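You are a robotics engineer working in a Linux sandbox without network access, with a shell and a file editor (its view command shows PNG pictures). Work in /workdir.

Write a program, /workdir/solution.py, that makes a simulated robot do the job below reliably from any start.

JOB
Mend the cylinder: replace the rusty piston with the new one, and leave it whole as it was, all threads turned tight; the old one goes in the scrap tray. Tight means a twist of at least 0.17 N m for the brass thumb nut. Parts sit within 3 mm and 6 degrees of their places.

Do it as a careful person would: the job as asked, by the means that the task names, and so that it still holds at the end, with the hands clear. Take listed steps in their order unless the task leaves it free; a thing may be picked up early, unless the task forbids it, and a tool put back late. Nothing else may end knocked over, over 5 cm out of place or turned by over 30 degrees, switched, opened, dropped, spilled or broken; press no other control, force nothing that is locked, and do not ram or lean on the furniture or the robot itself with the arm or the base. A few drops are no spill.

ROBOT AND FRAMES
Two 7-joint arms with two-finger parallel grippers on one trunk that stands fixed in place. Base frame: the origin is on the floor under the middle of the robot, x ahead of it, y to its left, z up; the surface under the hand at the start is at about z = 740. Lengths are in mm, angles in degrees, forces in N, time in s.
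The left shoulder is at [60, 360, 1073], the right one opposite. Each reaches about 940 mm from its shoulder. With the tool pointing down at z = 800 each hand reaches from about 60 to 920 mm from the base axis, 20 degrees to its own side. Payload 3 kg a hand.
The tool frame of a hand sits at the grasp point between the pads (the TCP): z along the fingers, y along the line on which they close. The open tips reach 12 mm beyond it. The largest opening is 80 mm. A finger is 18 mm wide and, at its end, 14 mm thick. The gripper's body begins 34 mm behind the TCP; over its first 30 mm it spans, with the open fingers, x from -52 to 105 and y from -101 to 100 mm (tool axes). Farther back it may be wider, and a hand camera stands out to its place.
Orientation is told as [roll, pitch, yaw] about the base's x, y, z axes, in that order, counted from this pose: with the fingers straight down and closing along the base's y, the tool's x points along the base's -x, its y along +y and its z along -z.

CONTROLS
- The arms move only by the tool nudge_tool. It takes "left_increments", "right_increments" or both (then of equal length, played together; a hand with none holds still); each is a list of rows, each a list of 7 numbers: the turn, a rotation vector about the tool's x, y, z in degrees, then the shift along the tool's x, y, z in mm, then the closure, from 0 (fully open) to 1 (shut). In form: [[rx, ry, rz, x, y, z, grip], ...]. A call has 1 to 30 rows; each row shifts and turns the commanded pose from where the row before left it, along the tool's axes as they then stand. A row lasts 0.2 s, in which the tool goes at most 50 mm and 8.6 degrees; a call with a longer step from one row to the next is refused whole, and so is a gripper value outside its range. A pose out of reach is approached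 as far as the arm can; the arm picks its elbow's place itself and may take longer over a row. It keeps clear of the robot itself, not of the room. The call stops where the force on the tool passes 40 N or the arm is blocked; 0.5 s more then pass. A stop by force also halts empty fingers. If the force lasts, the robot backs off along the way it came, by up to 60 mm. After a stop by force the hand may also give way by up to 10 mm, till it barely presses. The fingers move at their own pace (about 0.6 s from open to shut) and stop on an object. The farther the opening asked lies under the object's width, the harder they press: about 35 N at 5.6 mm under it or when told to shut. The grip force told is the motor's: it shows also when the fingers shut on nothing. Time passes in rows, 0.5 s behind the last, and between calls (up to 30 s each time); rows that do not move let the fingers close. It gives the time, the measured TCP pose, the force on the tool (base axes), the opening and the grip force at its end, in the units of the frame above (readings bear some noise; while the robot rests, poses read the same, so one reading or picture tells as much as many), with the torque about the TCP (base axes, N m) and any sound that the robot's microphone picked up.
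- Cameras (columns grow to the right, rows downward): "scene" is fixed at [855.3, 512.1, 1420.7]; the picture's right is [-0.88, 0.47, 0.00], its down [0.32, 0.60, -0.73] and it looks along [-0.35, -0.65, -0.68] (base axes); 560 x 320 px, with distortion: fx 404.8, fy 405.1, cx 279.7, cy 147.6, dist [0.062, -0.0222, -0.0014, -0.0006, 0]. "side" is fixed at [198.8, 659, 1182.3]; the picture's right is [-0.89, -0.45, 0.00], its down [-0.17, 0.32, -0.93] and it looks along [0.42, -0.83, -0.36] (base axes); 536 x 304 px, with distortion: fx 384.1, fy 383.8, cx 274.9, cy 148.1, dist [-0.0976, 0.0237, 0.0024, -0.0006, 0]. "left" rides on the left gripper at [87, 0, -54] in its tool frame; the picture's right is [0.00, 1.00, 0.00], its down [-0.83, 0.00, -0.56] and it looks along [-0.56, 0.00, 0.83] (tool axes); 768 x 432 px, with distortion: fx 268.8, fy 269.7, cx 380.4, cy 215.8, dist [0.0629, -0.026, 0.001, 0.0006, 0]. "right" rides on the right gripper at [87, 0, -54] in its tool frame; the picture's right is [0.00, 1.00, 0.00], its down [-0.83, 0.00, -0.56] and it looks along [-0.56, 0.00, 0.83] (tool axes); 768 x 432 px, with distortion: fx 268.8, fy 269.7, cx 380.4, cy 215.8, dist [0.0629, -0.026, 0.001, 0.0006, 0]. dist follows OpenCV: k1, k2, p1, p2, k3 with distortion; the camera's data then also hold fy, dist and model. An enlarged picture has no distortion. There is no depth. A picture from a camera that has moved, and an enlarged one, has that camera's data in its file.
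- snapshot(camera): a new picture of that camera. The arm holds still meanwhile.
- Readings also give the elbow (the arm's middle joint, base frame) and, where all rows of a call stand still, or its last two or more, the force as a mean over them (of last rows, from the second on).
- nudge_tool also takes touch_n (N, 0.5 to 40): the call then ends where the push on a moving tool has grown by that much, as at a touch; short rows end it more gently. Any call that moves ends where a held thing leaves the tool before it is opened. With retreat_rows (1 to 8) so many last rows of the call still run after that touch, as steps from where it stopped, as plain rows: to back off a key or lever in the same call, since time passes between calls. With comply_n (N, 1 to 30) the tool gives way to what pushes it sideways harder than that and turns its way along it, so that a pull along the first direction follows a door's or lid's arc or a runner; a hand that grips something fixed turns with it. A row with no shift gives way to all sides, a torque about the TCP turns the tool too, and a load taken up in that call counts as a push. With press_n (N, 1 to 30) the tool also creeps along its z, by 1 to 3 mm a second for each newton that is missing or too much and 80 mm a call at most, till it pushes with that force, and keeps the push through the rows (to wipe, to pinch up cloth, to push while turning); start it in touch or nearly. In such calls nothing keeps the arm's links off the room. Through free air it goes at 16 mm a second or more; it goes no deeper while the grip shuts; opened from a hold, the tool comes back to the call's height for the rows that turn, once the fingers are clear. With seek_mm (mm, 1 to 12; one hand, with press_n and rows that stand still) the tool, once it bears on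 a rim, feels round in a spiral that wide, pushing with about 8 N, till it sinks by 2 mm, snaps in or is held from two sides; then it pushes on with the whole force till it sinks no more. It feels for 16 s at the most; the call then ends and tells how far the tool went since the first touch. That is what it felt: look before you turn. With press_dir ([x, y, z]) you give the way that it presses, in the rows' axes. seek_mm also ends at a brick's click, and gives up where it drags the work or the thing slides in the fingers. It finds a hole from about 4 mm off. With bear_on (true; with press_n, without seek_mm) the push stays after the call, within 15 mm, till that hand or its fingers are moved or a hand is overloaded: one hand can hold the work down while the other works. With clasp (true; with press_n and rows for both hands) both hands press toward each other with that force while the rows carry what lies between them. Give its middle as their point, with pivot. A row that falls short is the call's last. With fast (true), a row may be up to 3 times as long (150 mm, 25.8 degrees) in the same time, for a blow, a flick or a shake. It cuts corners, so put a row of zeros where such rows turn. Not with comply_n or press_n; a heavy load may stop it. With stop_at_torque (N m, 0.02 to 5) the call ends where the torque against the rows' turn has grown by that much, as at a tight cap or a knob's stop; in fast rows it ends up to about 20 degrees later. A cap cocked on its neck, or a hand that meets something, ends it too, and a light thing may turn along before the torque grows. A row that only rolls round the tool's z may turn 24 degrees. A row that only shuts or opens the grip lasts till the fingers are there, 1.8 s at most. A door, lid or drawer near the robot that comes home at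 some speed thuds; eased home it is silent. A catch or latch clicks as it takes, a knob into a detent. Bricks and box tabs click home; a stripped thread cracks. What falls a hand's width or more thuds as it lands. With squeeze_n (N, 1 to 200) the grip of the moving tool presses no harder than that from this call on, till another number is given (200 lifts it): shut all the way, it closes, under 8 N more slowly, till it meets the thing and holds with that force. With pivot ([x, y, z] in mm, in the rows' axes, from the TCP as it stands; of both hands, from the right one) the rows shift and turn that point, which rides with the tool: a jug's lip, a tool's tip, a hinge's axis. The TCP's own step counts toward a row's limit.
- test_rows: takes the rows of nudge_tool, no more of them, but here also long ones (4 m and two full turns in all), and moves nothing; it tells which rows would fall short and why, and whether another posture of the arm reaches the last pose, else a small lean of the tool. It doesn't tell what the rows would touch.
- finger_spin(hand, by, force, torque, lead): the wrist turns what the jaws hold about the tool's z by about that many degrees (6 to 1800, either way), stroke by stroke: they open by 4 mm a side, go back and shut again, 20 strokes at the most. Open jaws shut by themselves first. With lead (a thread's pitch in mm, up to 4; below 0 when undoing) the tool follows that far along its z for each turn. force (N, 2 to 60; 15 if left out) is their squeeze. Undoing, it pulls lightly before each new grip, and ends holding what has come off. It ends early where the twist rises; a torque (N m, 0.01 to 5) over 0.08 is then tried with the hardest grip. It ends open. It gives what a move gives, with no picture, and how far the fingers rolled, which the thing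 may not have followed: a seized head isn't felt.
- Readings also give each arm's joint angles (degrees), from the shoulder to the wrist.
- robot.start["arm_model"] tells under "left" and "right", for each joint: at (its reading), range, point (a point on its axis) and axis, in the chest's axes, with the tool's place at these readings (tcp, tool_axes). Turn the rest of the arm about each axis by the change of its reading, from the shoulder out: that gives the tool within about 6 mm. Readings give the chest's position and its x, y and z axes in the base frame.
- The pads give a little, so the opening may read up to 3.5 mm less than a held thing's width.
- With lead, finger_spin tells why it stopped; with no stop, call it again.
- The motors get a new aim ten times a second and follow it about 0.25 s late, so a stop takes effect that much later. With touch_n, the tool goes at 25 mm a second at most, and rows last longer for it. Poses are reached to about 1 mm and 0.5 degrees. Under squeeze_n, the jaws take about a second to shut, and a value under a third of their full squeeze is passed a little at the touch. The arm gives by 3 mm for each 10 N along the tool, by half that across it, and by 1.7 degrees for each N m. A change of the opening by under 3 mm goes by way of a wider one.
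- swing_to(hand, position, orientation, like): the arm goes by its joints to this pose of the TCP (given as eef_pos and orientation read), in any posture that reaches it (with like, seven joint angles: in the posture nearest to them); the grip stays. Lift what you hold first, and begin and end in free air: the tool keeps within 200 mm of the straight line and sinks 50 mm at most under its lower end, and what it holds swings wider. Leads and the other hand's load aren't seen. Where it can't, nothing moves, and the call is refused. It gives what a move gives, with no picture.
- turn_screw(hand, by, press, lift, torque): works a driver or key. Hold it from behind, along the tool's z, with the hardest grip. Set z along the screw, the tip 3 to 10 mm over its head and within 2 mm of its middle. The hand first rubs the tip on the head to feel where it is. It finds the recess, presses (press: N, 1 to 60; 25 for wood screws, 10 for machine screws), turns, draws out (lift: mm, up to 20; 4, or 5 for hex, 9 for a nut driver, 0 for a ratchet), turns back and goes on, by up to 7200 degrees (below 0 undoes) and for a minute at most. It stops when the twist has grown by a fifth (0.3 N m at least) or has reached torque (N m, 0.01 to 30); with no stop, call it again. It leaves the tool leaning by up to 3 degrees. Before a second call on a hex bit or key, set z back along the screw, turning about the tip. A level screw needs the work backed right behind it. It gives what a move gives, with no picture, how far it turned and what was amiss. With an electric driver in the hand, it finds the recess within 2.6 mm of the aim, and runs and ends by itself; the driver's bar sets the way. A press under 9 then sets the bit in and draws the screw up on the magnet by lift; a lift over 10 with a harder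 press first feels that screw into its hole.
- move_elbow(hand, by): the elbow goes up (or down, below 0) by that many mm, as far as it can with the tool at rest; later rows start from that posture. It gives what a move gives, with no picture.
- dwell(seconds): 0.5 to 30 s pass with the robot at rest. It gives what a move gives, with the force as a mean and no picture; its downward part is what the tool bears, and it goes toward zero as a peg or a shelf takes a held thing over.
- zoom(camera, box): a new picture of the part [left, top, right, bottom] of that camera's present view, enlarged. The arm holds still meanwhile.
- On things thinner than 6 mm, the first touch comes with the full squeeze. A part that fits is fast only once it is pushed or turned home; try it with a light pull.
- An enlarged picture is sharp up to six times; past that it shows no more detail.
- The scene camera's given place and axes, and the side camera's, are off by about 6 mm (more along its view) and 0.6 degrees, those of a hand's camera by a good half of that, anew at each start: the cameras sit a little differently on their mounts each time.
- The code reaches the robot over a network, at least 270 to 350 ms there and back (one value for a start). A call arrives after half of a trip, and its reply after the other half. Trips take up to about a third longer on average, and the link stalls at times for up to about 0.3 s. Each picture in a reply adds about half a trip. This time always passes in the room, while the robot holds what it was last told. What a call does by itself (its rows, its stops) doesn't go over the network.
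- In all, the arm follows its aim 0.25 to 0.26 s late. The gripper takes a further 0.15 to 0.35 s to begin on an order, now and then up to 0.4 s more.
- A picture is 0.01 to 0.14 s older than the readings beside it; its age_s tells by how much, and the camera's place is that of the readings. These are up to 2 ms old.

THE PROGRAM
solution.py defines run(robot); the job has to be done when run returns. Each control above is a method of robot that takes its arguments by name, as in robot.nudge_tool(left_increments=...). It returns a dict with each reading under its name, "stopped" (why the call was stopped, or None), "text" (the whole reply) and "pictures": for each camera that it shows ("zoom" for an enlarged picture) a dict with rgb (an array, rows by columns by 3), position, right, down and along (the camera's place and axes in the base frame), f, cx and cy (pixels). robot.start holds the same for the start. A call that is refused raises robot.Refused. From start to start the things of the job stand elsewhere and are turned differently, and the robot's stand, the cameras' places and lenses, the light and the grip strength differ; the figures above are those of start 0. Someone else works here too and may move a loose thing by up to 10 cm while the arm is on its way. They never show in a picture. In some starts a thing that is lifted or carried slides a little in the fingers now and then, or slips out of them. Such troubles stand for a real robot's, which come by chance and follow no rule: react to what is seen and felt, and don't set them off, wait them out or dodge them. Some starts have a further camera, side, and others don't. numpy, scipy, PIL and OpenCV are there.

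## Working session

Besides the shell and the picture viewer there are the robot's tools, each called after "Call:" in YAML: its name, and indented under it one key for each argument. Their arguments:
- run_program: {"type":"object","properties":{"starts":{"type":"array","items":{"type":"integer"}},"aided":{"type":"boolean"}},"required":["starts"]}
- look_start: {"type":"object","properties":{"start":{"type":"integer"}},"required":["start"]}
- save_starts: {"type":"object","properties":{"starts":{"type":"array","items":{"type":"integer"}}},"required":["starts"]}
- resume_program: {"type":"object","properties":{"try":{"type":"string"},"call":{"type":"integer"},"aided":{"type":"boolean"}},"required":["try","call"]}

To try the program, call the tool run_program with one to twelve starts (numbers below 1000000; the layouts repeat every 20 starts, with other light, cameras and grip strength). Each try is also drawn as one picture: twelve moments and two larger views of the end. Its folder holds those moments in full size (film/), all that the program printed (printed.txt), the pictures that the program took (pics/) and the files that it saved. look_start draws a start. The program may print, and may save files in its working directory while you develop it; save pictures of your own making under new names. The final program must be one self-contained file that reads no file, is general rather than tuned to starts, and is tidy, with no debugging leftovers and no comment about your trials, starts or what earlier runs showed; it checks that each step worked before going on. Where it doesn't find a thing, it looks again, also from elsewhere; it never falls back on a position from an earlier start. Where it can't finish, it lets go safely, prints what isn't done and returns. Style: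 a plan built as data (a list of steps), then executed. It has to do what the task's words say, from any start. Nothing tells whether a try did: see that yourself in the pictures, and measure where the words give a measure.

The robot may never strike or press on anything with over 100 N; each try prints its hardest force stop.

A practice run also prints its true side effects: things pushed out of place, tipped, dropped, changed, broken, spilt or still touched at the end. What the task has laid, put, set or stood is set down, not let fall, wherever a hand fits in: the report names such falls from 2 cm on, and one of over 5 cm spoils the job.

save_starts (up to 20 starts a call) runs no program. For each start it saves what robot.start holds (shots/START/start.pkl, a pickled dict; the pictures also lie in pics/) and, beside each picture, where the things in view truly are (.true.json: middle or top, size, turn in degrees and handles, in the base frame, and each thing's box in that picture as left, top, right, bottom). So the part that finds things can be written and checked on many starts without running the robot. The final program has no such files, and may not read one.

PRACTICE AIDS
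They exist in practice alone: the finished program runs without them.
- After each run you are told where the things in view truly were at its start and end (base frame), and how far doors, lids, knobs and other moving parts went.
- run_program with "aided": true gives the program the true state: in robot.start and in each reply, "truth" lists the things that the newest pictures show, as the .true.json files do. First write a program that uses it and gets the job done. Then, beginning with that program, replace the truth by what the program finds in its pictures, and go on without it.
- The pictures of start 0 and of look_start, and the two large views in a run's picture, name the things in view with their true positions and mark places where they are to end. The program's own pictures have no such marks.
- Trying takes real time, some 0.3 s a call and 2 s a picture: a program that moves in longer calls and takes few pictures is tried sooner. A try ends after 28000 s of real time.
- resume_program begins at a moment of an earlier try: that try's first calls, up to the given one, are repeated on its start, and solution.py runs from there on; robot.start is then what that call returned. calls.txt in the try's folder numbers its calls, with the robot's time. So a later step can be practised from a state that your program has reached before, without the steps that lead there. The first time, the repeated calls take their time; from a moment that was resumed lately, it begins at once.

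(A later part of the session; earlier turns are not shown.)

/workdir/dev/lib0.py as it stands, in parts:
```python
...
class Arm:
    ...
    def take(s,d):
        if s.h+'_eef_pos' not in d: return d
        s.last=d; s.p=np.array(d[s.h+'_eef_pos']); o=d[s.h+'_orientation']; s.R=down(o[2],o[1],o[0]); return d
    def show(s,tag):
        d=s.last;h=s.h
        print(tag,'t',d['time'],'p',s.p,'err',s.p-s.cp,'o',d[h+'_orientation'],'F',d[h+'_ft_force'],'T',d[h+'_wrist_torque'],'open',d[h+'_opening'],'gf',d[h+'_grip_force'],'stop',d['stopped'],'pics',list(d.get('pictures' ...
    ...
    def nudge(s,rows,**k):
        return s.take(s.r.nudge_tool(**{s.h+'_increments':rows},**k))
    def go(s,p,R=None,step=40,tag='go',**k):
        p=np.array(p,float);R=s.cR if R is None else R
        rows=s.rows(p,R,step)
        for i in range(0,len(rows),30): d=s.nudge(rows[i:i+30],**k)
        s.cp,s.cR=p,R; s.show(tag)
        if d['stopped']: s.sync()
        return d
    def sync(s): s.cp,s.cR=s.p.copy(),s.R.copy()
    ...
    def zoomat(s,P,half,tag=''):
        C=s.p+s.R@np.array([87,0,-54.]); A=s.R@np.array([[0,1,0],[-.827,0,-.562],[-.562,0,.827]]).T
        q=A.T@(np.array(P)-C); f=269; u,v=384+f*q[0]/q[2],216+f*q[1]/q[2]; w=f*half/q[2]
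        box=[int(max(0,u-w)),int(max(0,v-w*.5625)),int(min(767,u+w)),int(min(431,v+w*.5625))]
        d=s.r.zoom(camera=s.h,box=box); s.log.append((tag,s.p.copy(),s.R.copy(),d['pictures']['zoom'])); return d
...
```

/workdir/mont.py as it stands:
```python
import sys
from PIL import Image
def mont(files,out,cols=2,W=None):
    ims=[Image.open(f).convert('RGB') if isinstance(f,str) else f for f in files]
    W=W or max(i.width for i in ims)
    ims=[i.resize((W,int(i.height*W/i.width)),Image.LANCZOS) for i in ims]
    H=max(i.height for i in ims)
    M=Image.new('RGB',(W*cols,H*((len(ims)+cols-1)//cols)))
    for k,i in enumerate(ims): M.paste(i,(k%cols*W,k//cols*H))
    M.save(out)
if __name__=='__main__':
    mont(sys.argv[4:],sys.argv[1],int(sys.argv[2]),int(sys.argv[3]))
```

View /workdir/my/a.png

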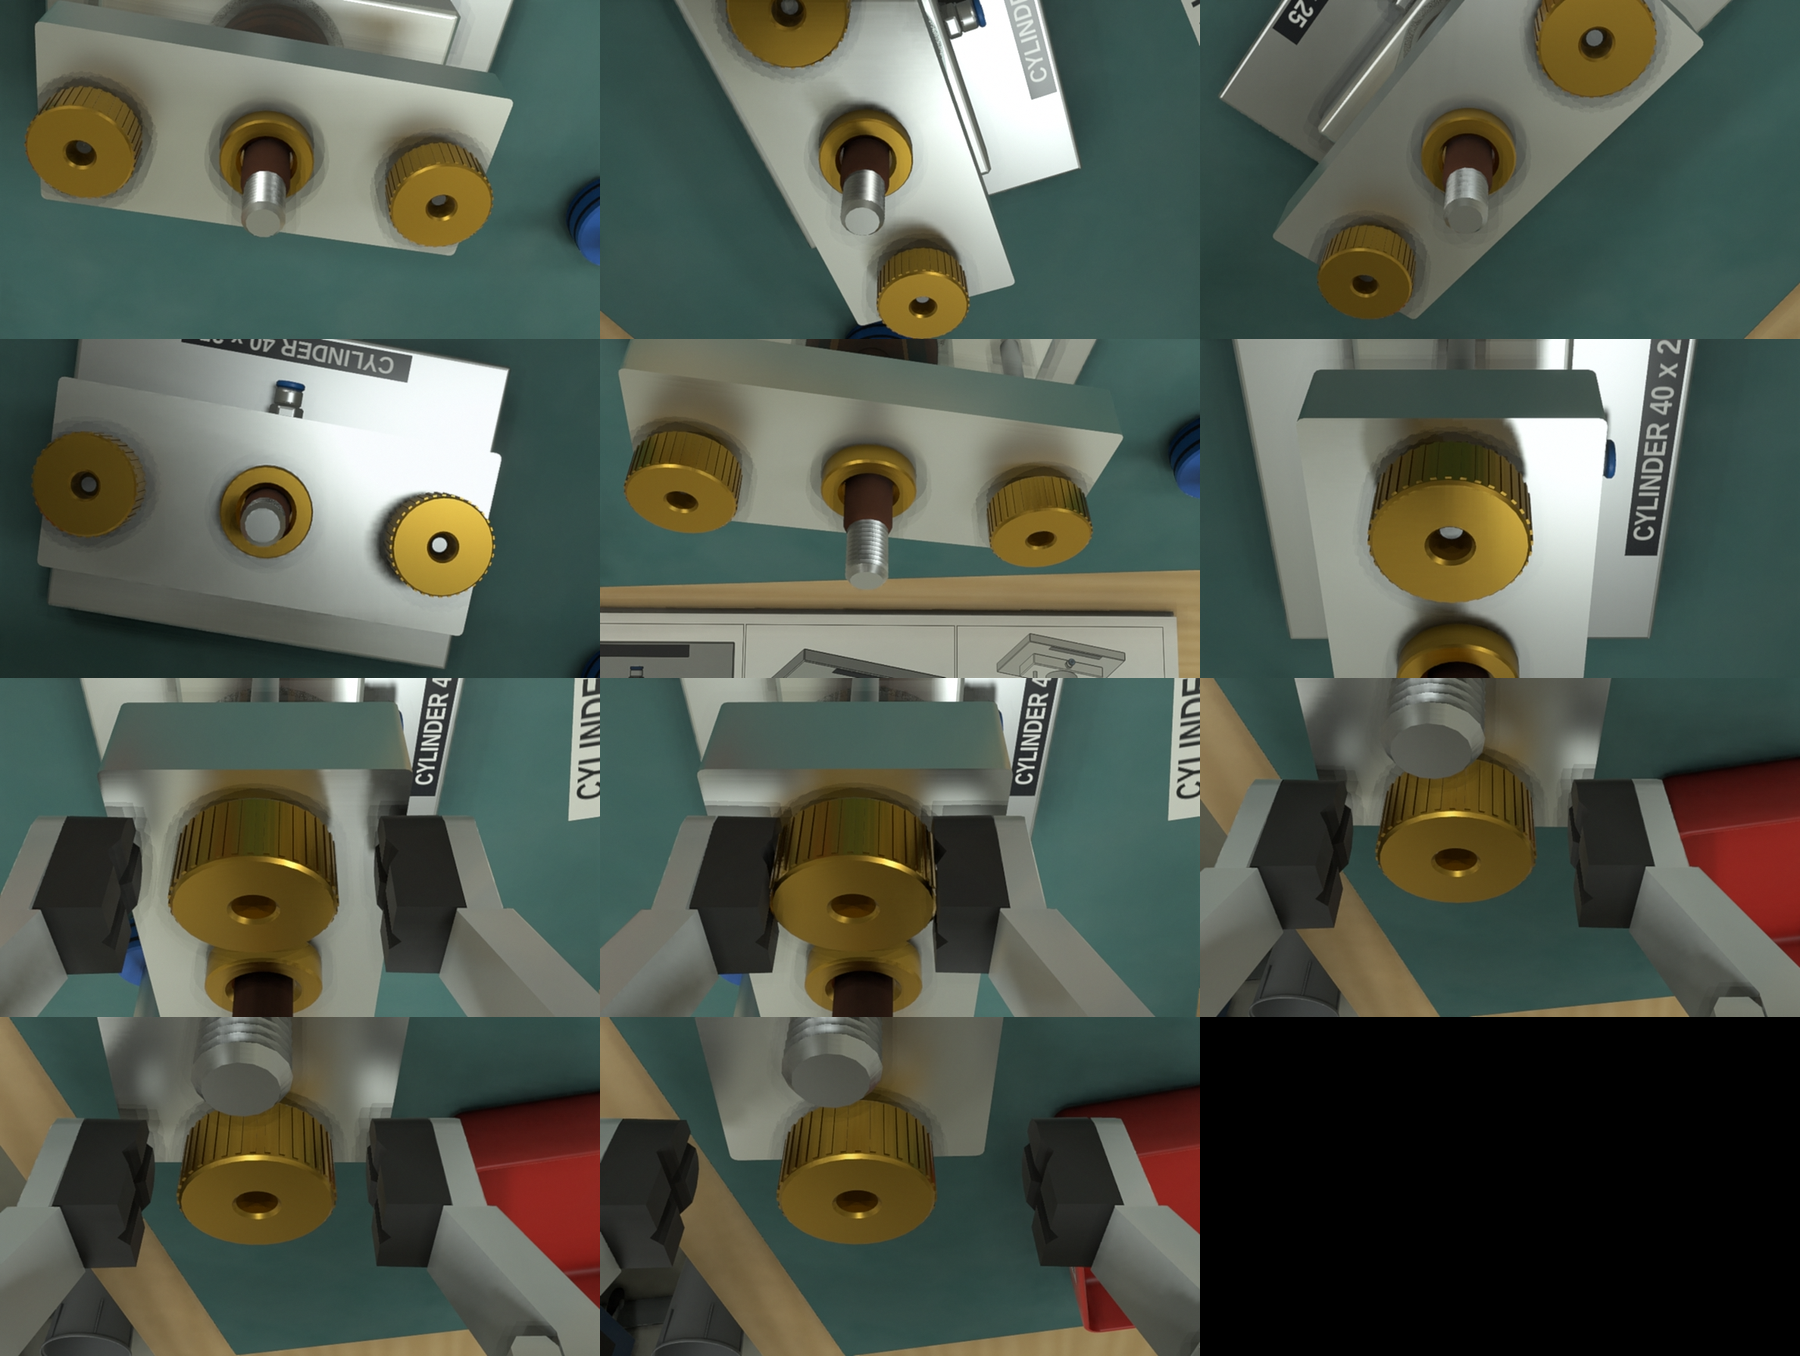

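```bash
cd /workdir; cat > dev/e2.py <<'E'
import time
def run(robot):
    a=Arm(robot,'right'); a.grip=1.
    t0=time.time()
    def j7(): return a.last['right_joint angles'][6]
    def roll(deg,g):
        n=int(np.ceil(abs(deg)/24)); return [[0,0,deg/n,0,0,0,g]]*n
    op=1-34/80
    def still(g,n=1): return [[0,0,0,0,0,0,g]]*n
    d=a.nudge(still(op)+roll(100-j7(),op)); a.show('back'); print(a.last['right_joint angles'])
    for i in range(18):
        d=a.nudge(still(1)+roll(-288,1)+[[0,0,0,0,0,-2.3,1]]+still(1,3),squeeze_n=20); a.show('turn'); print(a.last['right_joint angles'],d.get('right_mean force'),[t['centre'][2] for t in d.get('truth',[]) if 'nut' in t['name']],d['text'].split('\n')[-1],time.time()-t0)
        if i>1 and abs(d['right_mean force'][2])<1.5: break
        d=a.nudge([[0,0,0,0,0,1.5,1]]+still(op)+roll(288,op)); a.show('back'); print(a.last['right_joint angles'])
    a.sync(); a.zoomat(a.p,50)
    a.grip=1; a.go(a.p+[0,0,15]); a.zoomat(a.p,50)
E
cat dev/lib0.py dev/e2.py > solution.py
```

```text
(no output)
```

Call:
resume_program:
  try: "003_start0"
  call: 17
  aided: true

```text
start 0: the program ran to its end; ended at 100 s after 19 calls; force stops 0; side effects: cyl nut1 is still touched; picture: runs/004_start0/film.png
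truly, at the start (base frame, mm): demonstration cylinder middle [517.0, 32.0, 805.0], turned -100.0 degrees; new piston middle [601.0, 180.0, 799.0], turned 34.0 degrees; cylinder cover middle [517.0, 32.0, 841.0], turned -100.0 degrees; brass thumb nut middle [525.0, 75.0, 855.0], turned -100.0 degrees; brass thumb nut middle [510.0, -11.0, 855.0], turned -100.0 degrees; rusty piston middle [517.0, 32.0, 833.0], turned -100.0 degrees; scrap tray top [628.0, -216.0, 756.0], turned 93.0 degrees; scrap tray middle [628.0, -216.0, 767.0], turned -87.0 degrees; cylinder service board middle [555.0, 31.0, 746.0], turned -87.0 degrees
truly, at the end (base frame, mm): demonstration cylinder middle [517.0, 32.0, 805.0], turned -100.0 degrees; new piston middle [601.0, 180.0, 799.0], turned 34.0 degrees; cylinder cover middle [518.0, 32.0, 841.0], turned -99.0 degrees; brass thumb nut middle [525.0, 75.0, 855.0], turned -100.0 degrees; brass thumb nut middle [510.0, -10.0, 878.0], turned 32.0 degrees; rusty piston middle [517.0, 32.0, 833.0], turned -100.0 degrees; scrap tray top [628.0, -216.0, 756.0], turned 93.0 degrees; cylinder service board middle [555.0, 31.0, 746.0], turned -87.0 degrees; scrap tray middle [628.0, -216.0, 767.0], turned -87.0 degrees; cylinder leaflet middle [861.0, 11.0, 873.0], turned -91.0 degrees; yellow light sensor middle [494.0, 719.0, 749.0], turned -15.0 degrees
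 0.0, -122.5] F [2.4, -0.3, -5.4] T [0.03, -0.01, 0.03] open 24.5 gf 20.8 stop None pics []
[-14.5, 34.7, 53.1, 121.1, -41.0, 44.2, -172.5] [2.61, 0.16, -6.01] [855.0, 859.0] chest axes: [[1.0, 0.0, -0.0002], [0.0, 1.0, 0.0], [0.0002, 0.0, 1.0]] 70.72129416465759
back t 66.0 p [510.1 -11.7 865.8] err [ 0.  -0.8  3.1] o [0.3, -0.1, -51.2] F [1.0, -0.4, -0.3] T [0.0, 0.02, 0.01] open 34.4 gf 0.1 stop None pics []
[34.6, 21.2, 3.1, 123.6, -2.1, 35.0, 90.3]
turn t 71.0 p [509.9 -11.2 866.7] err [-0.2 -0.3  4. ] o [0.0, 0.2, -122.4] F [2.8, 4.5, -7.4] T [0.01, 0.0, 0.02] open 23.9 gf 19.7 stop None pics []
[-14.7, 34.8, 53.4, 121.0, -41.0, 44.1, -172.6] [2.46, 4.31, -6.94] [855.0, 859.0] chest axes: [[1.0, 0.0, -0.0002], [0.0, 1.0, -0.0001], [0.0002, 0.0001, 1.0]] 83.64856934547424
back t 74.8 p [510.  -11.2 866.6] err [-0.1 -0.3  3.9] o [0.0, 0.2, -51.2] F [0.5, -0.3, 1.1] T [0.0, 0.02, 0.03] open 33.9 gf 0.0 stop None pics []
[34.3, 21.2, 3.4, 123.3, -1.8, 35.6, 90.2]
turn t 79.7 p [509.7 -11.5 867. ] err [-0.4 -0.6  4.3] o [0.1, 0.1, -122.8] F [-0.1, 1.1, -6.1] T [0.03, 0.02, 0.05] open 24.4 gf 20.8 stop None pics []
[-14.4, 34.5, 53.1, 121.1, -40.7, 44.1, -172.4] [0.78, 0.87, -6.02] [855.0, 860.0] chest axes: [[1.0, 0.0, -0.0001], [0.0, 1.0, 0.0], [0.0001, 0.0, 1.0]] 94.76825380325317
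back t 83.7 p [509.5 -11.3 867.2] err [-0.6 -0.4  4.5] o [0.2, 0.0, -51.2] F [0.0, -0.2, -0.9] T [0.0, -0.04, 0.02] open 34.5 gf 0.1 stop None pics []
[34.4, 21.0, 3.3, 123.5, -2.0, 35.4, 90.4]
turn t 89.0 p [509.6 -11.6 868.2] err [-0.5 -0.7  5.5] o [0.0, 0.0, -122.8] F [-1.4, -2.7, -4.9] T [-0.01, 0.01, 0.05] open 23.9 gf 19.3 stop None pics []
[-14.5, 34.3, 53.2, 121.0, -40.3, 44.4, -172.7] [-1.42, -2.47, -5.14] [855.0, 861.0] chest axes: [[1.0, 0.0, -0.0001], [0.0, 1.0, 0.0001], [0.0001, -0.0001, 1.0]] 106.7642023563385
back t 92.8 p [510.3 -11.9 867.7] err [ 0.2 -1.   5. ] o [0.1, 0.3, -51.5] F [0.0, -0.6, -0.1] T [0.0, -0.01, -0.02] open 34.2 gf 0.1 stop None pics []
[34.1, 21.0, 3.5, 123.4, -1.7, 35.6, 90.3]
turn t 97.8 p [509.7 -11.5 870.8] err [-0.4 -0.6  8.1] o [0.1, 0.1, -122.9] F [-0.6, 0.5, 0.8] T [-0.03, -0.01, 0.01] open 24.5 gf 20.2 stop None pics []
[-14.7, 33.9, 53.4, 121.2, -40.0, 44.3, -172.7] [0.15, -0.1, -0.33] [855.0, 864.0] chest axes: [[1.0, 0.0, 0.0], [0.0, 1.0, 0.0], [0.0, 0.0, 1.0]] 117.88685894012451
go t 99.4 p [509.7 -11.2 885.2] err [ 0.   0.3 -0.6] o [0.1, 0.1, -122.9] F [0.0, -0.5, -0.2] T [0.04, 0.03, 0.0] open 24.5 gf 21.1 stop None pics []
```

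```bash
cd /workdir; ls runs; cat runs/004*/printed.txt | cut -c1-220
```

```text
002_start0
003_start0
004_start0
back t 29.2 p [510.3 -11.4 862.6] err [ 0.2 -0.5 -0.1] o [0.1, 0.3, -51.3] F [0.3, -0.6, -0.4] T [0.03, -0.01, 0.02] open 33.8 gf 0.0 stop None pics []
[35.4, 21.6, 2.3, 123.4, -1.0, 34.9, 89.6]
turn t 34.3 p [509.6 -11.7 863.7] err [-0.5 -0.8  1. ] o [0.1, 0.2, -122.9] F [1.1, 1.0, -3.3] T [0.02, -0.02, -0.01] open 23.8 gf 20.0 stop None pics []
[-14.3, 34.9, 52.8, 121.1, -41.3, 43.7, -171.9] [0.09, -0.12, -3.15] [855.0, 856.0] chest axes: [[1.0, 0.0, -0.0001], [0.0, 1.0, 0.0], [0.0001, 0.0, 1.0]] 14.634974002838135
back t 38.6 p [510.3 -11.5 863.7] err [ 0.2 -0.6  1. ] o [0.2, 0.0, -50.9] F [0.0, 0.7, 0.0] T [-0.07, -0.01, -0.02] open 33.7 gf 0.1 stop None pics []
[34.9, 21.5, 2.8, 123.4, -1.8, 35.0, 89.9]
turn t 43.5 p [509.6 -11.8 864.4] err [-0.5 -0.9  1.7] o [0.2, 0.2, -122.7] F [-0.4, 0.1, -2.2] T [-0.02, 0.01, 0.05] open 24.5 gf 20.8 stop None pics []
[-14.5, 34.9, 53.0, 121.1, -41.3, 43.9, -172.1] [-0.31, 0.57, -3.26] [855.0, 857.0] chest axes: [[1.0, 0.0, -0.0001], [0.0, 1.0, 0.0], [0.0001, 0.0, 1.0]] 35.730711698532104
back t 47.6 p [509.8 -11.3 864.1] err [-0.3 -0.4  1.4] o [0.0, 0.0, -51.1] F [-0.6, 0.2, 0.1] T [0.01, -0.02, -0.01] open 33.6 gf 0.1 stop None pics []
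[34.8, 21.5, 3.0, 123.3, -2.0, 35.3, 90.2]
turn t 52.6 p [510.  -11.1 865.1] err [-0.1 -0.2  2.4] o [0.1, 0.0, -122.9] F [-0.5, 0.2, -6.4] T [0.01, 0.0, 0.0] open 23.9 gf 20.1 stop None pics []
[-14.4, 35.0, 53.1, 120.8, -41.2, 44.4, -172.0] [0.01, 0.69, -5.58] [855.0, 858.0] chest axes: [[1.0, 0.0, -0.0001], [0.0, 1.0, 0.0], [0.0001, 0.0, 1.0]] 54.7864294052124
back t 56.7 p [510.4 -11.1 865.1] err [ 0.3 -0.2  2.4] o [0.2, 0.1, -51.2] F [0.4, 0.2, -0.2] T [0.0, -0.02, -0.01] open 34.1 gf 0.1 stop None pics []
[34.5, 21.4, 3.2, 123.3, -1.7, 35.2, 90.2]
turn t 61.9 p [509.6 -12.1 865.7] err [-0.5 -1.2  3. ] o [0.2, 0.0, -122.5] F [2.4, -0.3, -5.4] T [0.03, -0.01, 0.03] open 24.5 gf 20.8 stop None pics []
[-14.5, 34.7, 53.1, 121.1, -41.0, 44.2, -172.5] [2.61, 0.16, -6.01] [855.0, 859.0] chest axes: [[1.0, 0.0, -0.0002], [0.0, 1.0, 0.0], [0.0002, 0.0, 1.0]] 70.72129416465759
back t 66.0 p [510.1 -11.7 865.8] err [ 0.  -0.8  3.1] o [0.3, -0.1, -51.2] F [1.0, -0.4, -0.3] T [0.0, 0.02, 0.01] open 34.4 gf 0.1 stop None pics []
[34.6, 21.2, 3.1, 123.6, -2.1, 35.0, 90.3]
turn t 71.0 p [509.9 -11.2 866.7] err [-0.2 -0.3  4. ] o [0.0, 0.2, -122.4] F [2.8, 4.5, -7.4] T [0.01, 0.0, 0.02] open 23.9 gf 19.7 stop None pics []
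[-14.7, 34.8, 53.4, 121.0, -41.0, 44.1, -172.6] [2.46, 4.31, -6.94] [855.0, 859.0] chest axes: [[1.0, 0.0, -0.0002], [0.0, 1.0, -0.0001], [0.0002, 0.0001, 1.0]] 83.64856934547424
back t 74.8 p [510.  -11.2 866.6] err [-0.1 -0.3  3.9] o [0.0, 0.2, -51.2] F [0.5, -0.3, 1.1] T [0.0, 0.02, 0.03] open 33.9 gf 0.0 stop None pics []
[34.3, 21.2, 3.4, 123.3, -1.8, 35.6, 90.2]
turn t 79.7 p [509.7 -11.5 867. ] err [-0.4 -0.6  4.3] o [0.1, 0.1, -122.8] F [-0.1, 1.1, -6.1] T [0.03, 0.02, 0.05] open 24.4 gf 20.8 stop None pics []
[-14.4, 34.5, 53.1, 121.1, -40.7, 44.1, -172.4] [0.78, 0.87, -6.02] [855.0, 860.0] chest axes: [[1.0, 0.0, -0.0001], [0.0, 1.0, 0.0], [0.0001, 0.0, 1.0]] 94.76825380325317
back t 83.7 p [509.5 -11.3 867.2] err [-0.6 -0.4  4.5] o [0.2, 0.0, -51.2] F [0.0, -0.2, -0.9] T [0.0, -0.04, 0.02] open 34.5 gf 0.1 stop None pics []
[34.4, 21.0, 3.3, 123.5, -2.0, 35.4, 90.4]
turn t 89.0 p [509.6 -11.6 868.2] err [-0.5 -0.7  5.5] o [0.0, 0.0, -122.8] F [-1.4, -2.7, -4.9] T [-0.01, 0.01, 0.05] open 23.9 gf 19.3 stop None pics []
[-14.5, 34.3, 53.2, 121.0, -40.3, 44.4, -172.7] [-1.42, -2.47, -5.14] [855.0, 861.0] chest axes: [[1.0, 0.0, -0.0001], [0.0, 1.0, 0.0001], [0.0001, -0.0001, 1.0]] 106.7642023563385
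back t 92.8 p [510.3 -11.9 867.7] err [ 0.2 -1.   5. ] o [0.1, 0.3, -51.5] F [0.0, -0.6, -0.1] T [0.0, -0.01, -0.02] open 34.2 gf 0.1 stop None pics []
[34.1, 21.0, 3.5, 123.4, -1.7, 35.6, 90.3]
turn t 97.8 p [509.7 -11.5 870.8] err [-0.4 -0.6  8.1] o [0.1, 0.1, -122.9] F [-0.6, 0.5, 0.8] T [-0.03, -0.01, 0.01] open 24.5 gf 20.2 stop None pics []
[-14.7, 33.9, 53.4, 121.2, -40.0, 44.3, -172.7] [0.15, -0.1, -0.33] [855.0, 864.0] chest axes: [[1.0, 0.0, 0.0], [0.0, 1.0, 0.0], [0.0, 0.0, 1.0]] 117.88685894012451
go t 99.4 p [509.7 -11.2 885.2] err [ 0.   0.3 -0.6] o [0.1, 0.1, -122.9] F [0.0, -0.5, -0.2] T [0.04, 0.03, 0.0] open 24.5 gf 21.1 stop None pics []
```

```bash
cd /workdir; cat > dev/e3.py <<'E'
import time
def run(robot):
    a=Arm(robot,'right'); a.grip=1.
    def j7(): return a.last['right_joint angles'][6]
    def roll(deg,g,st=24):
        n=int(np.ceil(abs(deg)/st)); return [[0,0,deg/n,0,0,0,g]]*n
    op=1-34/80
    def still(g,n=1): return [[0,0,0,0,0,0,g]]*n
    def nuts(d): return [(t['centre'],t['yaw'],t['tilt']) for t in d.get('truth',[]) if 'nut' in t['name']][1:]
    a.go(a.p+[0,0,-7])
    d=a.nudge([[0,0,0,0,0,1.,1]]*14,touch_n=4); a.show('touch'); print(d['text'][:100],nuts(d))
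    d=a.nudge(still(1,3)); a.show('still'); print(d.get('right_mean force'))
    d=a.nudge(still(1,3),press_n=4); a.show('press'); print(d.get('right_mean force'),d['text'][:100],nuts(d))
    for i in range(10):
        d=a.nudge(still(1)+roll(288,1),squeeze_n=15,stop_at_torque=0.15); a.show('turn'); print(j7(),nuts(d),d['text'][:100] if d['stopped'] else '')
        if d['stopped']: break
        d=a.nudge([[0,0,0,0,0,-2,1]]+still(1,3)); a.show('pull'); print(d.get('right_mean force'))
        d=a.nudge([[0,0,0,0,0,2,1]]+still(op)+roll(-288,op)+[[0,0,0,0,0,.8,op]])
    d=a.nudge(still(1,3)); a.show('still')
    for sq in (15,25):
        d=a.nudge(still(op)+roll(-48,op)+still(1),squeeze_n=sq); a.show('regrip')
        for k in range(3):
            d=a.nudge(roll(10,1,3)); a.show('more'); print(nuts(d),[l for l in d['text'].split('\n') if 'sound' in l or 'heard' in l])
    print(d['text'])
    d=a.nudge(still(op))
E
cat dev/lib0.py dev/e3.py > solution.py
```

```text
(no output)
```

Call:
resume_program:
  try: "004_start0"
  call: 36
  aided: true

```text
start 0: the program ran to its end; ended at 199 s after 36 calls; force stops 0; side effects: none; picture: runs/005_start0/film.png
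truly, at the start (base frame, mm): demonstration cylinder middle [517.0, 32.0, 805.0], turned -100.0 degrees; new piston middle [601.0, 180.0, 799.0], turned 34.0 degrees; cylinder cover middle [517.0, 32.0, 841.0], turned -100.0 degrees; brass thumb nut middle [525.0, 75.0, 855.0], turned -100.0 degrees; brass thumb nut middle [510.0, -11.0, 855.0], turned -100.0 degrees; rusty piston middle [517.0, 32.0, 833.0], turned -100.0 degrees; scrap tray top [628.0, -216.0, 756.0], turned 93.0 degrees; scrap tray middle [628.0, -216.0, 767.0], turned -87.0 degrees; cylinder service board middle [555.0, 31.0, 746.0], turned -87.0 degrees
truly, at the end (base frame, mm): demonstration cylinder middle [517.0, 32.0, 805.0], turned -100.0 degrees; new piston middle [601.0, 180.0, 799.0], turned 34.0 degrees; cylinder cover middle [517.0, 32.0, 841.0], turned -101.0 degrees; brass thumb nut middle [525.0, 75.0, 855.0], turned -100.0 degrees; brass thumb nut middle [510.0, -12.0, 855.0], turned 11.0 degrees; rusty piston middle [517.0, 32.0, 833.0], turned -100.0 degrees; scrap tray top [628.0, -216.0, 756.0], turned 93.0 degrees; cylinder service board middle [555.0, 30.0, 746.0], turned -87.0 degrees; scrap tray middle [628.0, -216.0, 767.0], turned -87.0 degrees; cylinder leaflet middle [861.0, 11.0, 873.0], turned -91.0 degrees; yellow light sensor middle [494.0, 719.0, 749.0], turned -15.0 degrees
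.0, 0)] time: 178.4
left_eef_pos: [400.2, 399.7, 1050.9]
left_orientation: [0.0, 0.0, 0.0]
left_ft_force: [0
still t 179.8 p [509.4 -11.5 863.1] err [ -0.3  -0.6 -15. ] o [0.0, -0.3, 37.7] F [-2.1, -0.2, 1.1] T [0.09, -0.01, -0.07] open 24.0 gf 13.5 stop None pics []
regrip t 183.1 p [509.6 -12.5 862.8] err [ -0.1  -1.6 -15.3] o [-0.1, -0.2, 85.6] F [0.3, -0.5, 0.8] T [0.0, 0.0, 0.02] open 24.8 gf 14.0 stop None pics []
more t 184.7 p [509.7 -11.4 862.7] err [  0.   -0.5 -15.4] o [0.0, -0.1, 75.8] F [0.0, 0.4, -0.4] T [-0.04, 0.06, 0.08] open 24.7 gf 13.9 stop None pics []
[([510.0, -12.0, 855.0], 22.0, 0)] []
more t 186.9 p [509.7 -11.4 862.6] err [  0.   -0.5 -15.5] o [0.0, -0.2, 65.8] F [0.6, 0.6, 0.4] T [-0.01, 0.09, 0.07] open 24.0 gf 13.5 stop None pics []
[([510.0, -12.0, 855.0], 22.0, 0)] []
more t 188.5 p [509.6 -11.5 862.6] err [ -0.1  -0.6 -15.5] o [0.0, -0.2, 56.1] F [0.2, -0.5, -0.4] T [0.03, -0.02, 0.17] open 24.3 gf 14.9 stop None pics []
[([510.0, -12.0, 855.0], 18.0, 0)] []
regrip t 192.5 p [509.7 -11.6 863. ] err [  0.   -0.7 -15.1] o [-0.1, 0.0, 103.7] F [1.4, 1.0, 0.2] T [-0.06, 0.11, -0.03] open 24.3 gf 20.5 stop None pics []
more t 194.2 p [509.7 -11.8 863.1] err [  0.   -0.9 -15. ] o [-0.1, -0.1, 93.8] F [-0.4, -0.8, 3.2] T [-0.02, 0.17, 0.1] open 23.7 gf 18.5 stop None pics []
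[([510.0, -12.0, 855.0], 18.0, 0)] []
more t 195.8 p [509.7 -11.3 863.1] err [  0.   -0.4 -15. ] o [-0.1, 0.0, 84.1] F [0.8, -0.2, 1.5] T [0.02, 0.08, 0.14] open 23.7 gf 18.9 stop None pics []
[([510.0, -12.0, 855.0], 12.0, 0)] []
more t 197.4 p [509.5 -12.2 863.2] err [ -0.2  -1.3 -14.9] o [0.0, -0.2, 74.1] F [0.7, 0.4, -0.3] T [-0.02, -0.09, 0.07] open 24.3 gf 20.8 stop None pics []
[([510.0, -12.0, 855.0], 11.0, 0)] []
time: 197.4
left_eef_pos: [400.3, 399.7, 1050.9]
left_orientation: [0.0, 0.0, 0.0]
left_ft_force: [-0.2, -0.3, -0.7]
left_wrist_torque: [0.02, 0.0, -0.02]
left_opening: 79.9
left_grip_force: 0.1
left_joint angles: [2.7, -36.5, -9.0, 155.8, -6.1, 60.6, -1.5]
left_elbow: [-60.2, 379.0, 1373.8]
right_eef_pos: [509.5, -12.2, 863.2]
right_orientation: [0.0, -0.2, 74.1]
right_ft_force: [0.7, 0.4, -0.3]
right_wrist_torque: [-0.02, -0.09, 0.07]
right_opening: 24.3
right_grip_force: 20.8
right_joint angles: [15.1, 23.2, 22.4, 123.3, -14.6, 35.9, -26.4]
right_elbow: [239.9, -278.8, 1332.7]
right joints allow a turn about the tool's z of: [190.0, -210.0]
chest position: [-0.1, 0.0, 1073.0]
chest axes: [[1.0, 0.0, 0.0], [0.0, 1.0, 0.0], [0.0, 0.0, 1.0]]
```

```bash
cd /workdir; tail -3 runs/004*/calls.txt; cat runs/005*/printed.txt | cut -c1-220 | grep -v "^left_"
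```

```text
34 98.2 s zoom
35 99.4 s nudge_tool
36 99.8 s zoom
go t 99.7 p [509.5 -11.1 878.5] err [-0.2 -0.2  0.4] o [0.2, 0.0, -122.8] F [0.0, -0.6, -0.9] T [0.02, -0.03, 0.0] open 24.0 gf 17.5 stop None pics []
touch t 102.3 p [509.8 -11.2 872.2] err [ 0.1 -0.3 -5.9] o [0.2, 0.0, -122.8] F [-0.1, -0.4, -0.1] T [-0.01, -0.02, 0.03] open 24.0 gf 17.1 stop stopped in row 9 (right hand): the force on the tool changed by as much as 
time: 102.3
still t 103.7 p [509.8 -11.2 872.2] err [ 0.1 -0.3 -5.9] o [0.2, 0.0, -122.8] F [-0.6, -0.7, -0.3] T [0.0, 0.0, -0.02] open 24.0 gf 17.5 stop None pics []
[-0.55, -0.08, -0.44]
press t 105.7 p [509.5 -11.9 868.9] err [-0.2 -1.  -9.2] o [0.1, 0.0, -122.8] F [0.7, -0.2, -0.3] T [0.0, -0.01, 0.02] open 23.9 gf 21.0 stop None pics []
[-0.47, -0.63, -0.28] time: 105.7
turn t 109.1 p [510.4 -12.  868.7] err [ 0.7 -1.1 -9.4] o [0.1, -0.2, -50.2] F [0.2, 0.5, -3.0] T [0.0, -0.03, -0.04] open 24.0 gf 14.1 stop None pics []
89.7 [([510.0, -11.0, 861.0], 115.0, 0)] 
pull t 110.8 p [510.3 -12.  868.7] err [ 0.6 -1.1 -9.4] o [0.1, -0.2, -50.0] F [2.9, 0.7, -6.9] T [-0.02, -0.02, 0.0] open 24.0 gf 14.5 stop None pics []
[3.52, 0.46, -7.92]
turn t 119.1 p [510.  -11.3 867.3] err [  0.3  -0.4 -10.8] o [0.0, 0.1, -51.0] F [-1.6, 1.6, -0.1] T [0.02, -0.01, -0.03] open 24.8 gf 14.4 stop None pics []
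90.1 [([510.0, -11.0, 860.0], -174.0, 0)] 
pull t 120.8 p [510.  -11.3 867.4] err [  0.3  -0.4 -10.7] o [0.0, 0.0, -50.7] F [-0.5, 0.8, -6.4] T [0.0, 0.01, -0.06] open 24.8 gf 14.2 stop None pics []
[0.24, 0.97, -5.28]
turn t 129.2 p [509.5 -10.9 867.4] err [ -0.2   0.  -10.7] o [0.1, -0.1, -51.3] F [-4.1, 2.2, -0.3] T [0.0, 0.02, -0.02] open 23.8 gf 12.9 stop None pics []
90.4 [([510.0, -11.0, 859.0], -97.0, 0)] 
pull t 130.9 p [509.5 -11.  867.4] err [ -0.2  -0.1 -10.7] o [0.0, -0.1, -51.2] F [-2.3, 2.9, -4.4] T [0.0, 0.02, 0.0] open 23.8 gf 12.7 stop None pics []
[-2.25, 3.03, -4.11]
turn t 139.1 p [509.9 -11.3 866.1] err [  0.2  -0.4 -12. ] o [0.1, 0.0, -50.7] F [0.0, 1.2, -0.3] T [0.02, -0.03, -0.03] open 24.3 gf 13.7 stop None pics []
89.7 [([510.0, -11.0, 858.0], -25.0, 0)] 
pull t 140.8 p [509.9 -11.3 866.1] err [  0.2  -0.4 -12. ] o [0.1, 0.0, -50.7] F [-0.9, 0.6, -2.8] T [0.01, -0.02, 0.0] open 24.3 gf 13.0 stop None pics []
[0.16, 0.63, -2.92]
turn t 148.8 p [509.3 -11.  865.5] err [ -0.4  -0.1 -12.6] o [0.0, -0.2, -50.9] F [-0.1, 0.6, -0.7] T [0.01, 0.04, -0.04] open 23.9 gf 12.1 stop None pics []
90.0 [([510.0, -11.0, 858.0], 53.0, 0)] 
pull t 150.4 p [509.3 -11.  865.5] err [ -0.4  -0.1 -12.6] o [0.0, -0.2, -50.6] F [0.3, 0.4, -4.2] T [-0.03, -0.02, 0.01] open 23.9 gf 12.0 stop None pics []
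[0.76, 1.32, -3.47]
turn t 158.9 p [510.  -11.4 864.2] err [  0.3  -0.5 -13.9] o [0.0, 0.1, -51.0] F [-0.3, 0.9, -2.9] T [0.06, -0.03, -0.02] open 24.7 gf 13.9 stop None pics []
89.6 [([510.0, -11.0, 857.0], 125.0, 0)] 
pull t 160.6 p [510.  -11.4 864.2] err [  0.3  -0.5 -13.9] o [0.0, 0.1, -50.7] F [-0.4, 0.6, -5.3] T [0.02, 0.0, 0.03] open 24.7 gf 13.9 stop None pics []
[0.22, 1.03, -5.1]
turn t 168.8 p [509.2 -10.7 863.7] err [ -0.5   0.2 -14.4] o [0.1, -0.1, -51.1] F [-1.3, 2.5, -0.5] T [0.01, 0.01, 0.03] open 24.0 gf 12.6 stop None pics []
90.1 [([510.0, -11.0, 856.0], -157.0, 0)] 
pull t 170.5 p [509.2 -10.7 863.7] err [ -0.5   0.2 -14.4] o [0.0, -0.1, -51.1] F [-0.2, 3.0, -2.5] T [-0.05, 0.02, 0.05] open 23.6 gf 13.0 stop None pics []
[-1.07, 2.49, -1.96]
turn t 178.4 p [509.4 -11.5 863.1] err [ -0.3  -0.6 -15. ] o [0.0, -0.3, 37.6] F [-1.3, 0.6, 1.0] T [0.06, -0.02, -0.04] open 24.0 gf 13.7 stop stopped in row 10 (right hand): the torque grew by the amount asked; the com
7.4 [([510.0, -11.0, 855.0], 23.0, 0)] time: 178.4
still t 179.8 p [509.4 -11.5 863.1] err [ -0.3  -0.6 -15. ] o [0.0, -0.3, 37.7] F [-2.1, -0.2, 1.1] T [0.09, -0.01, -0.07] open 24.0 gf 13.5 stop None pics []
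regrip t 183.1 p [509.6 -12.5 862.8] err [ -0.1  -1.6 -15.3] o [-0.1, -0.2, 85.6] F [0.3, -0.5, 0.8] T [0.0, 0.0, 0.02] open 24.8 gf 14.0 stop None pics []
more t 184.7 p [509.7 -11.4 862.7] err [  0.   -0.5 -15.4] o [0.0, -0.1, 75.8] F [0.0, 0.4, -0.4] T [-0.04, 0.06, 0.08] open 24.7 gf 13.9 stop None pics []
[([510.0, -12.0, 855.0], 22.0, 0)] []
more t 186.9 p [509.7 -11.4 862.6] err [  0.   -0.5 -15.5] o [0.0, -0.2, 65.8] F [0.6, 0.6, 0.4] T [-0.01, 0.09, 0.07] open 24.0 gf 13.5 stop None pics []
[([510.0, -12.0, 855.0], 22.0, 0)] []
more t 188.5 p [509.6 -11.5 862.6] err [ -0.1  -0.6 -15.5] o [0.0, -0.2, 56.1] F [0.2, -0.5, -0.4] T [0.03, -0.02, 0.17] open 24.3 gf 14.9 stop None pics []
[([510.0, -12.0, 855.0], 18.0, 0)] []
regrip t 192.5 p [509.7 -11.6 863. ] err [  0.   -0.7 -15.1] o [-0.1, 0.0, 103.7] F [1.4, 1.0, 0.2] T [-0.06, 0.11, -0.03] open 24.3 gf 20.5 stop None pics []
more t 194.2 p [509.7 -11.8 863.1] err [  0.   -0.9 -15. ] o [-0.1, -0.1, 93.8] F [-0.4, -0.8, 3.2] T [-0.02, 0.17, 0.1] open 23.7 gf 18.5 stop None pics []
[([510.0, -12.0, 855.0], 18.0, 0)] []
more t 195.8 p [509.7 -11.3 863.1] err [  0.   -0.4 -15. ] o [-0.1, 0.0, 84.1] F [0.8, -0.2, 1.5] T [0.02, 0.08, 0.14] open 23.7 gf 18.9 stop None pics []
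[([510.0, -12.0, 855.0], 12.0, 0)] []
more t 197.4 p [509.5 -12.2 863.2] err [ -0.2  -1.3 -14.9] o [0.0, -0.2, 74.1] F [0.7, 0.4, -0.3] T [-0.02, -0.09, 0.07] open 24.3 gf 20.8 stop None pics []
[([510.0, -12.0, 855.0], 11.0, 0)] []
time: 197.4
right_eef_pos: [509.5, -12.2, 863.2]
right_orientation: [0.0, -0.2, 74.1]
right_ft_force: [0.7, 0.4, -0.3]
right_wrist_torque: [-0.02, -0.09, 0.07]
right_opening: 24.3
right_grip_force: 20.8
right_joint angles: [15.1, 23.2, 22.4, 123.3, -14.6, 35.9, -26.4]
right_elbow: [239.9, -278.8, 1332.7]
right joints allow a turn about the tool's z of: [190.0, -210.0]
chest position: [-0.1, 0.0, 1073.0]
chest axes: [[1.0, 0.0, 0.0], [0.0, 1.0, 0.0], [0.0, 0.0, 1.0]]
```

```bash
cd /workdir; ls runs; tail -2 runs/005*/calls.txt; cat > dev/e4.py <<'E'
def run(robot):
    a=Arm(robot,'right'); a.grip=1.
    def roll(deg,g,st=24):
        n=int(np.ceil(abs(deg)/st)); return [[0,0,deg/n,0,0,0,g]]*n
    op=1-34/80
    def still(g,n=1): return [[0,0,0,0,0,0,g]]*n
    def nuts(d): return [(t['centre'],t['yaw'],t['tilt']) for t in d.get('truth',[]) if 'nut' in t['name']][1:]
    d=a.nudge(still(op)+roll(-48,op)+still(1),squeeze_n=200); a.show('regrip')
    for k in range(10):
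        d=a.nudge(roll(4,1,2)); a.show('more'); print(nuts(d),[l for l in d['text'].split('\n') if not l.startswith(('left','right','chest','time'))])
    d=a.nudge(still(1,5)); a.show('still'); print([k for k in d if k.startswith('right')])
    d=a.nudge(still(op))
    d=a.take(robot.finger_spin(hand='right',by=180,force=20,lead=1,torque=0.25)); a.show('spin'); print(nuts(d),[l for l in d['text'].split('\n') if not l.startswith(('left','right','chest','time'))])
E
cat dev/lib0.py dev/e4.py > solution.py
```

```text
002_start0
003_start0
004_start0
005_start0
71 197.4 s nudge_tool
72 198.9 s nudge_tool
```

Call:
resume_program:
  try: "005_start0"
  call: 72
  aided: true

```text
start 0: the program ran to its end; ended at 265 s after 14 calls; force stops 0; side effects: none; picture: runs/006_start0/film.png
truly, at the start (base frame, mm): demonstration cylinder middle [517.0, 32.0, 805.0], turned -100.0 degrees; new piston middle [601.0, 180.0, 799.0], turned 34.0 degrees; cylinder cover middle [517.0, 32.0, 841.0], turned -100.0 degrees; brass thumb nut middle [525.0, 75.0, 855.0], turned -100.0 degrees; brass thumb nut middle [510.0, -11.0, 855.0], turned -100.0 degrees; rusty piston middle [517.0, 32.0, 833.0], turned -100.0 degrees; scrap tray top [628.0, -216.0, 756.0], turned 93.0 degrees; scrap tray middle [628.0, -216.0, 767.0], turned -87.0 degrees; cylinder service board middle [555.0, 31.0, 746.0], turned -87.0 degrees
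truly, at the end (base frame, mm): demonstration cylinder middle [519.0, 29.0, 805.0], turned -101.0 degrees; new piston middle [601.0, 180.0, 799.0], turned 34.0 degrees; cylinder cover middle [519.0, 30.0, 841.0], turned -102.0 degrees; brass thumb nut middle [527.0, 73.0, 855.0], turned -101.0 degrees; brass thumb nut middle [510.0, -14.0, 855.0], turned -1.0 degrees; rusty piston middle [519.0, 29.0, 833.0], turned -101.0 degrees; scrap tray top [628.0, -216.0, 756.0], turned 93.0 degrees; cylinder service board middle [555.0, 31.0, 746.0], turned -87.0 degrees; scrap tray middle [628.0, -216.0, 767.0], turned -87.0 degrees; cylinder leaflet middle [861.0, 11.0, 873.0], turned -91.0 degrees; yellow light sensor middle [494.0, 719.0, 749.0], turned -15.0 degrees
 24.0 gf 35.4 stop None pics []
[([510.0, -11.0, 855.0], 10.0, 0)] []
more t 204.0 p [509.9 -11.4 862.6] err [-0.1 -0.3 -0.5] o [0.0, 0.2, 114.5] F [-0.3, -1.2, 1.0] T [0.05, 0.03, 0.17] open 24.0 gf 34.7 stop None pics []
[([510.0, -11.0, 855.0], 10.0, 0)] []
more t 205.2 p [509.8 -11.2 862.6] err [-0.2 -0.1 -0.5] o [0.0, 0.2, 110.5] F [-1.1, 0.4, 0.2] T [0.04, 0.14, 0.25] open 24.0 gf 34.6 stop None pics []
[([510.0, -11.0, 855.0], 7.0, 0)] []
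more t 206.5 p [509.9 -11.2 862.6] err [-0.1 -0.1 -0.5] o [0.0, 0.1, 106.5] F [0.2, 1.6, -1.0] T [0.03, -0.09, 0.38] open 24.0 gf 35.2 stop None pics []
[([510.0, -11.0, 855.0], 4.0, 0)] []
more t 207.7 p [510.  -11.6 862.8] err [ 0.  -0.5 -0.3] o [0.0, 0.1, 102.7] F [-3.7, -0.9, 0.4] T [0.01, -0.05, 0.42] open 24.1 gf 35.3 stop None pics []
[([510.0, -11.0, 855.0], 3.0, 0)] []
more t 209.0 p [509.6 -11.  862.6] err [-0.4  0.1 -0.5] o [0.0, -0.1, 98.3] F [0.3, -0.5, -0.1] T [0.02, -0.02, 0.33] open 24.1 gf 34.8 stop None pics []
[([510.0, -11.0, 855.0], 2.0, 0)] []
more t 211.0 p [509.6 -11.3 862.6] err [-0.4 -0.2 -0.5] o [0.0, -0.1, 94.0] F [-0.3, -0.4, 0.7] T [0.04, -0.15, 0.2] open 24.3 gf 35.4 stop None pics []
[([510.0, -11.0, 855.0], 2.0, 0)] []
more t 212.2 p [509.6 -11.1 863. ] err [-0.4  0.  -0.1] o [0.0, -0.1, 90.2] F [0.4, 0.1, -2.4] T [0.01, 0.0, 0.11] open 24.2 gf 35.2 stop None pics []
[([510.0, -11.0, 855.0], 2.0, 0)] []
more t 213.5 p [509.7 -10.8 863.3] err [-0.3  0.3  0.2] o [0.0, -0.2, 86.2] F [-0.7, -0.4, -0.2] T [0.01, 0.03, 0.19] open 24.1 gf 35.2 stop None pics []
[([510.0, -11.0, 855.0], 1.0, 0)] []
more t 214.7 p [509.7 -11.2 863.4] err [-0.3 -0.1  0.3] o [0.0, -0.2, 81.9] F [0.4, 0.0, -0.2] T [0.03, -0.05, -0.01] open 24.1 gf 34.8 stop None pics []
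[([510.0, -11.0, 855.0], 1.0, 0)] []
still t 216.5 p [509.7 -11.2 863.4] err [-0.3 -0.1  0.3] o [0.0, -0.2, 81.8] F [-0.6, -1.4, -0.3] T [0.09, 0.0, -0.03] open 23.9 gf 35.0 stop None pics []
['right_eef_pos', 'right_orientation', 'right_ft_force', 'right_mean force', 'right_wrist_torque', 'right_opening', 'right_grip_force', 'right_joint angles', 'right_elbow', "right joints allow a turn about the tool's z of"]
spin t 265.1 p [510.3 -13.6 864.2] err [ 0.3 -2.5  1.1] o [-0.2, 0.4, -77.1] F [0.5, -0.7, 0.2] T [0.01, 0.01, -0.01] open 57.6 gf 0.0 stop the twist at the wrist rose to the torque asked for pics []
[([510.0, -14.0, 855.0], -1.0, 0)] ['fingers rolled: 118.0', 'strokes: 6', 'stopped: the twist at the wrist rose to the torque asked for']
```

```bash
cd /workdir; cat runs/006*/printed.txt | cut -c1-260 | head -12
```

```text
regrip t 201.5 p [509.7 -11.1 862.6] err [-0.3  0.  -0.5] o [0.0, 0.2, 121.6] F [-1.3, -1.1, -0.4] T [0.08, -0.1, 0.05] open 24.1 gf 35.1 stop None pics []
more t 202.8 p [509.9 -11.3 862.6] err [-0.1 -0.2 -0.5] o [0.0, 0.2, 117.9] F [-1.3, -1.1, 0.7] T [0.07, -0.03, -0.02] open 24.0 gf 35.4 stop None pics []
[([510.0, -11.0, 855.0], 10.0, 0)] []
more t 204.0 p [509.9 -11.4 862.6] err [-0.1 -0.3 -0.5] o [0.0, 0.2, 114.5] F [-0.3, -1.2, 1.0] T [0.05, 0.03, 0.17] open 24.0 gf 34.7 stop None pics []
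[([510.0, -11.0, 855.0], 10.0, 0)] []
more t 205.2 p [509.8 -11.2 862.6] err [-0.2 -0.1 -0.5] o [0.0, 0.2, 110.5] F [-1.1, 0.4, 0.2] T [0.04, 0.14, 0.25] open 24.0 gf 34.6 stop None pics []
[([510.0, -11.0, 855.0], 7.0, 0)] []
more t 206.5 p [509.9 -11.2 862.6] err [-0.1 -0.1 -0.5] o [0.0, 0.1, 106.5] F [0.2, 1.6, -1.0] T [0.03, -0.09, 0.38] open 24.0 gf 35.2 stop None pics []
[([510.0, -11.0, 855.0], 4.0, 0)] []
more t 207.7 p [510.  -11.6 862.8] err [ 0.  -0.5 -0.3] o [0.0, 0.1, 102.7] F [-3.7, -0.9, 0.4] T [0.01, -0.05, 0.42] open 24.1 gf 35.3 stop None pics []
[([510.0, -11.0, 855.0], 3.0, 0)] []
more t 209.0 p [509.6 -11.  862.6] err [-0.4  0.1 -0.5] o [0.0, -0.1, 98.3] F [0.3, -0.5, -0.1] T [0.02, -0.02, 0.33] open 24.1 gf 34.8 stop None pics []
```

```bash
cd /workdir
cat > t1.py <<'E'
import pickle,numpy as np,cv2
from PIL import Image
from mont import mont
log=pickle.load(open('runs/003_start0/log.pkl','rb'))
ims=[]
for tag,p,R,z in log[:6]:
    A=np.array([z['right'],z['down'],z['along']]).T
    print(tag,R.T@(z['position']-p),z['f'],z['cx'],z['cy'],(R.T@A).round(4).tolist())
    f=z['rgb'].astype(np.float32); f=cv2.GaussianBlur(f,(0,0),0.8)
    y=(f[...,1]-f[...,2])/(f[...,1]+f[...,2]+10)
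    ims.append(Image.fromarray(cv2.applyColorMap(np.clip(y*320,0,255).astype(np.uint8),cv2.COLORMAP_JET)[...,::-1]))
mont(ims,'my/a.png',3,600)
E
python3 t1.py
```

```text
cal [ 86.69324317  -0.38622075 -53.34774993] 870.1 376.1 260.1 [[0.0005, -0.8259, -0.5638], [1.0, -0.0016, 0.0032], [-0.0036, -0.5638, 0.8259]]
cal [ 86.67763982   0.5894695  -53.70111061] 866.4 374.5 259.9 [[-0.0034, -0.8265, -0.5629], [1.0, -0.0027, -0.002], [0.0002, -0.563, 0.8265]]
cal [ 86.26802447  -0.57267197 -53.9       ] 870.1 376.1 263.3 [[0.0026, -0.8274, -0.5616], [1.0, 0.0014, 0.0023], [-0.0011, -0.5616, 0.8274]]
cal [ 87.33075601   0.         -53.94514857] 863.0 372.9 267.6 [[-0.0, -0.8271, -0.5622], [1.0, -0.0007, 0.0011], [-0.0013, -0.5622, 0.8271]]
cal [ 8.61806983e+01 -3.73518310e-02 -5.41410735e+01] 866.4 377.7 261.5 [[0.0006, -0.8279, -0.5609], [1.0, 0.0011, -0.0006], [0.0011, -0.5609, 0.8279]]
 [ 8.64259603e+01 -2.71574513e-04 -5.39533445e+01] 1078.6 372.0 135.6 [[0.0008, -0.8271, -0.5621], [1.0001, 0.0002, 0.0008], [-0.0006, -0.5621, 0.8271]]
```

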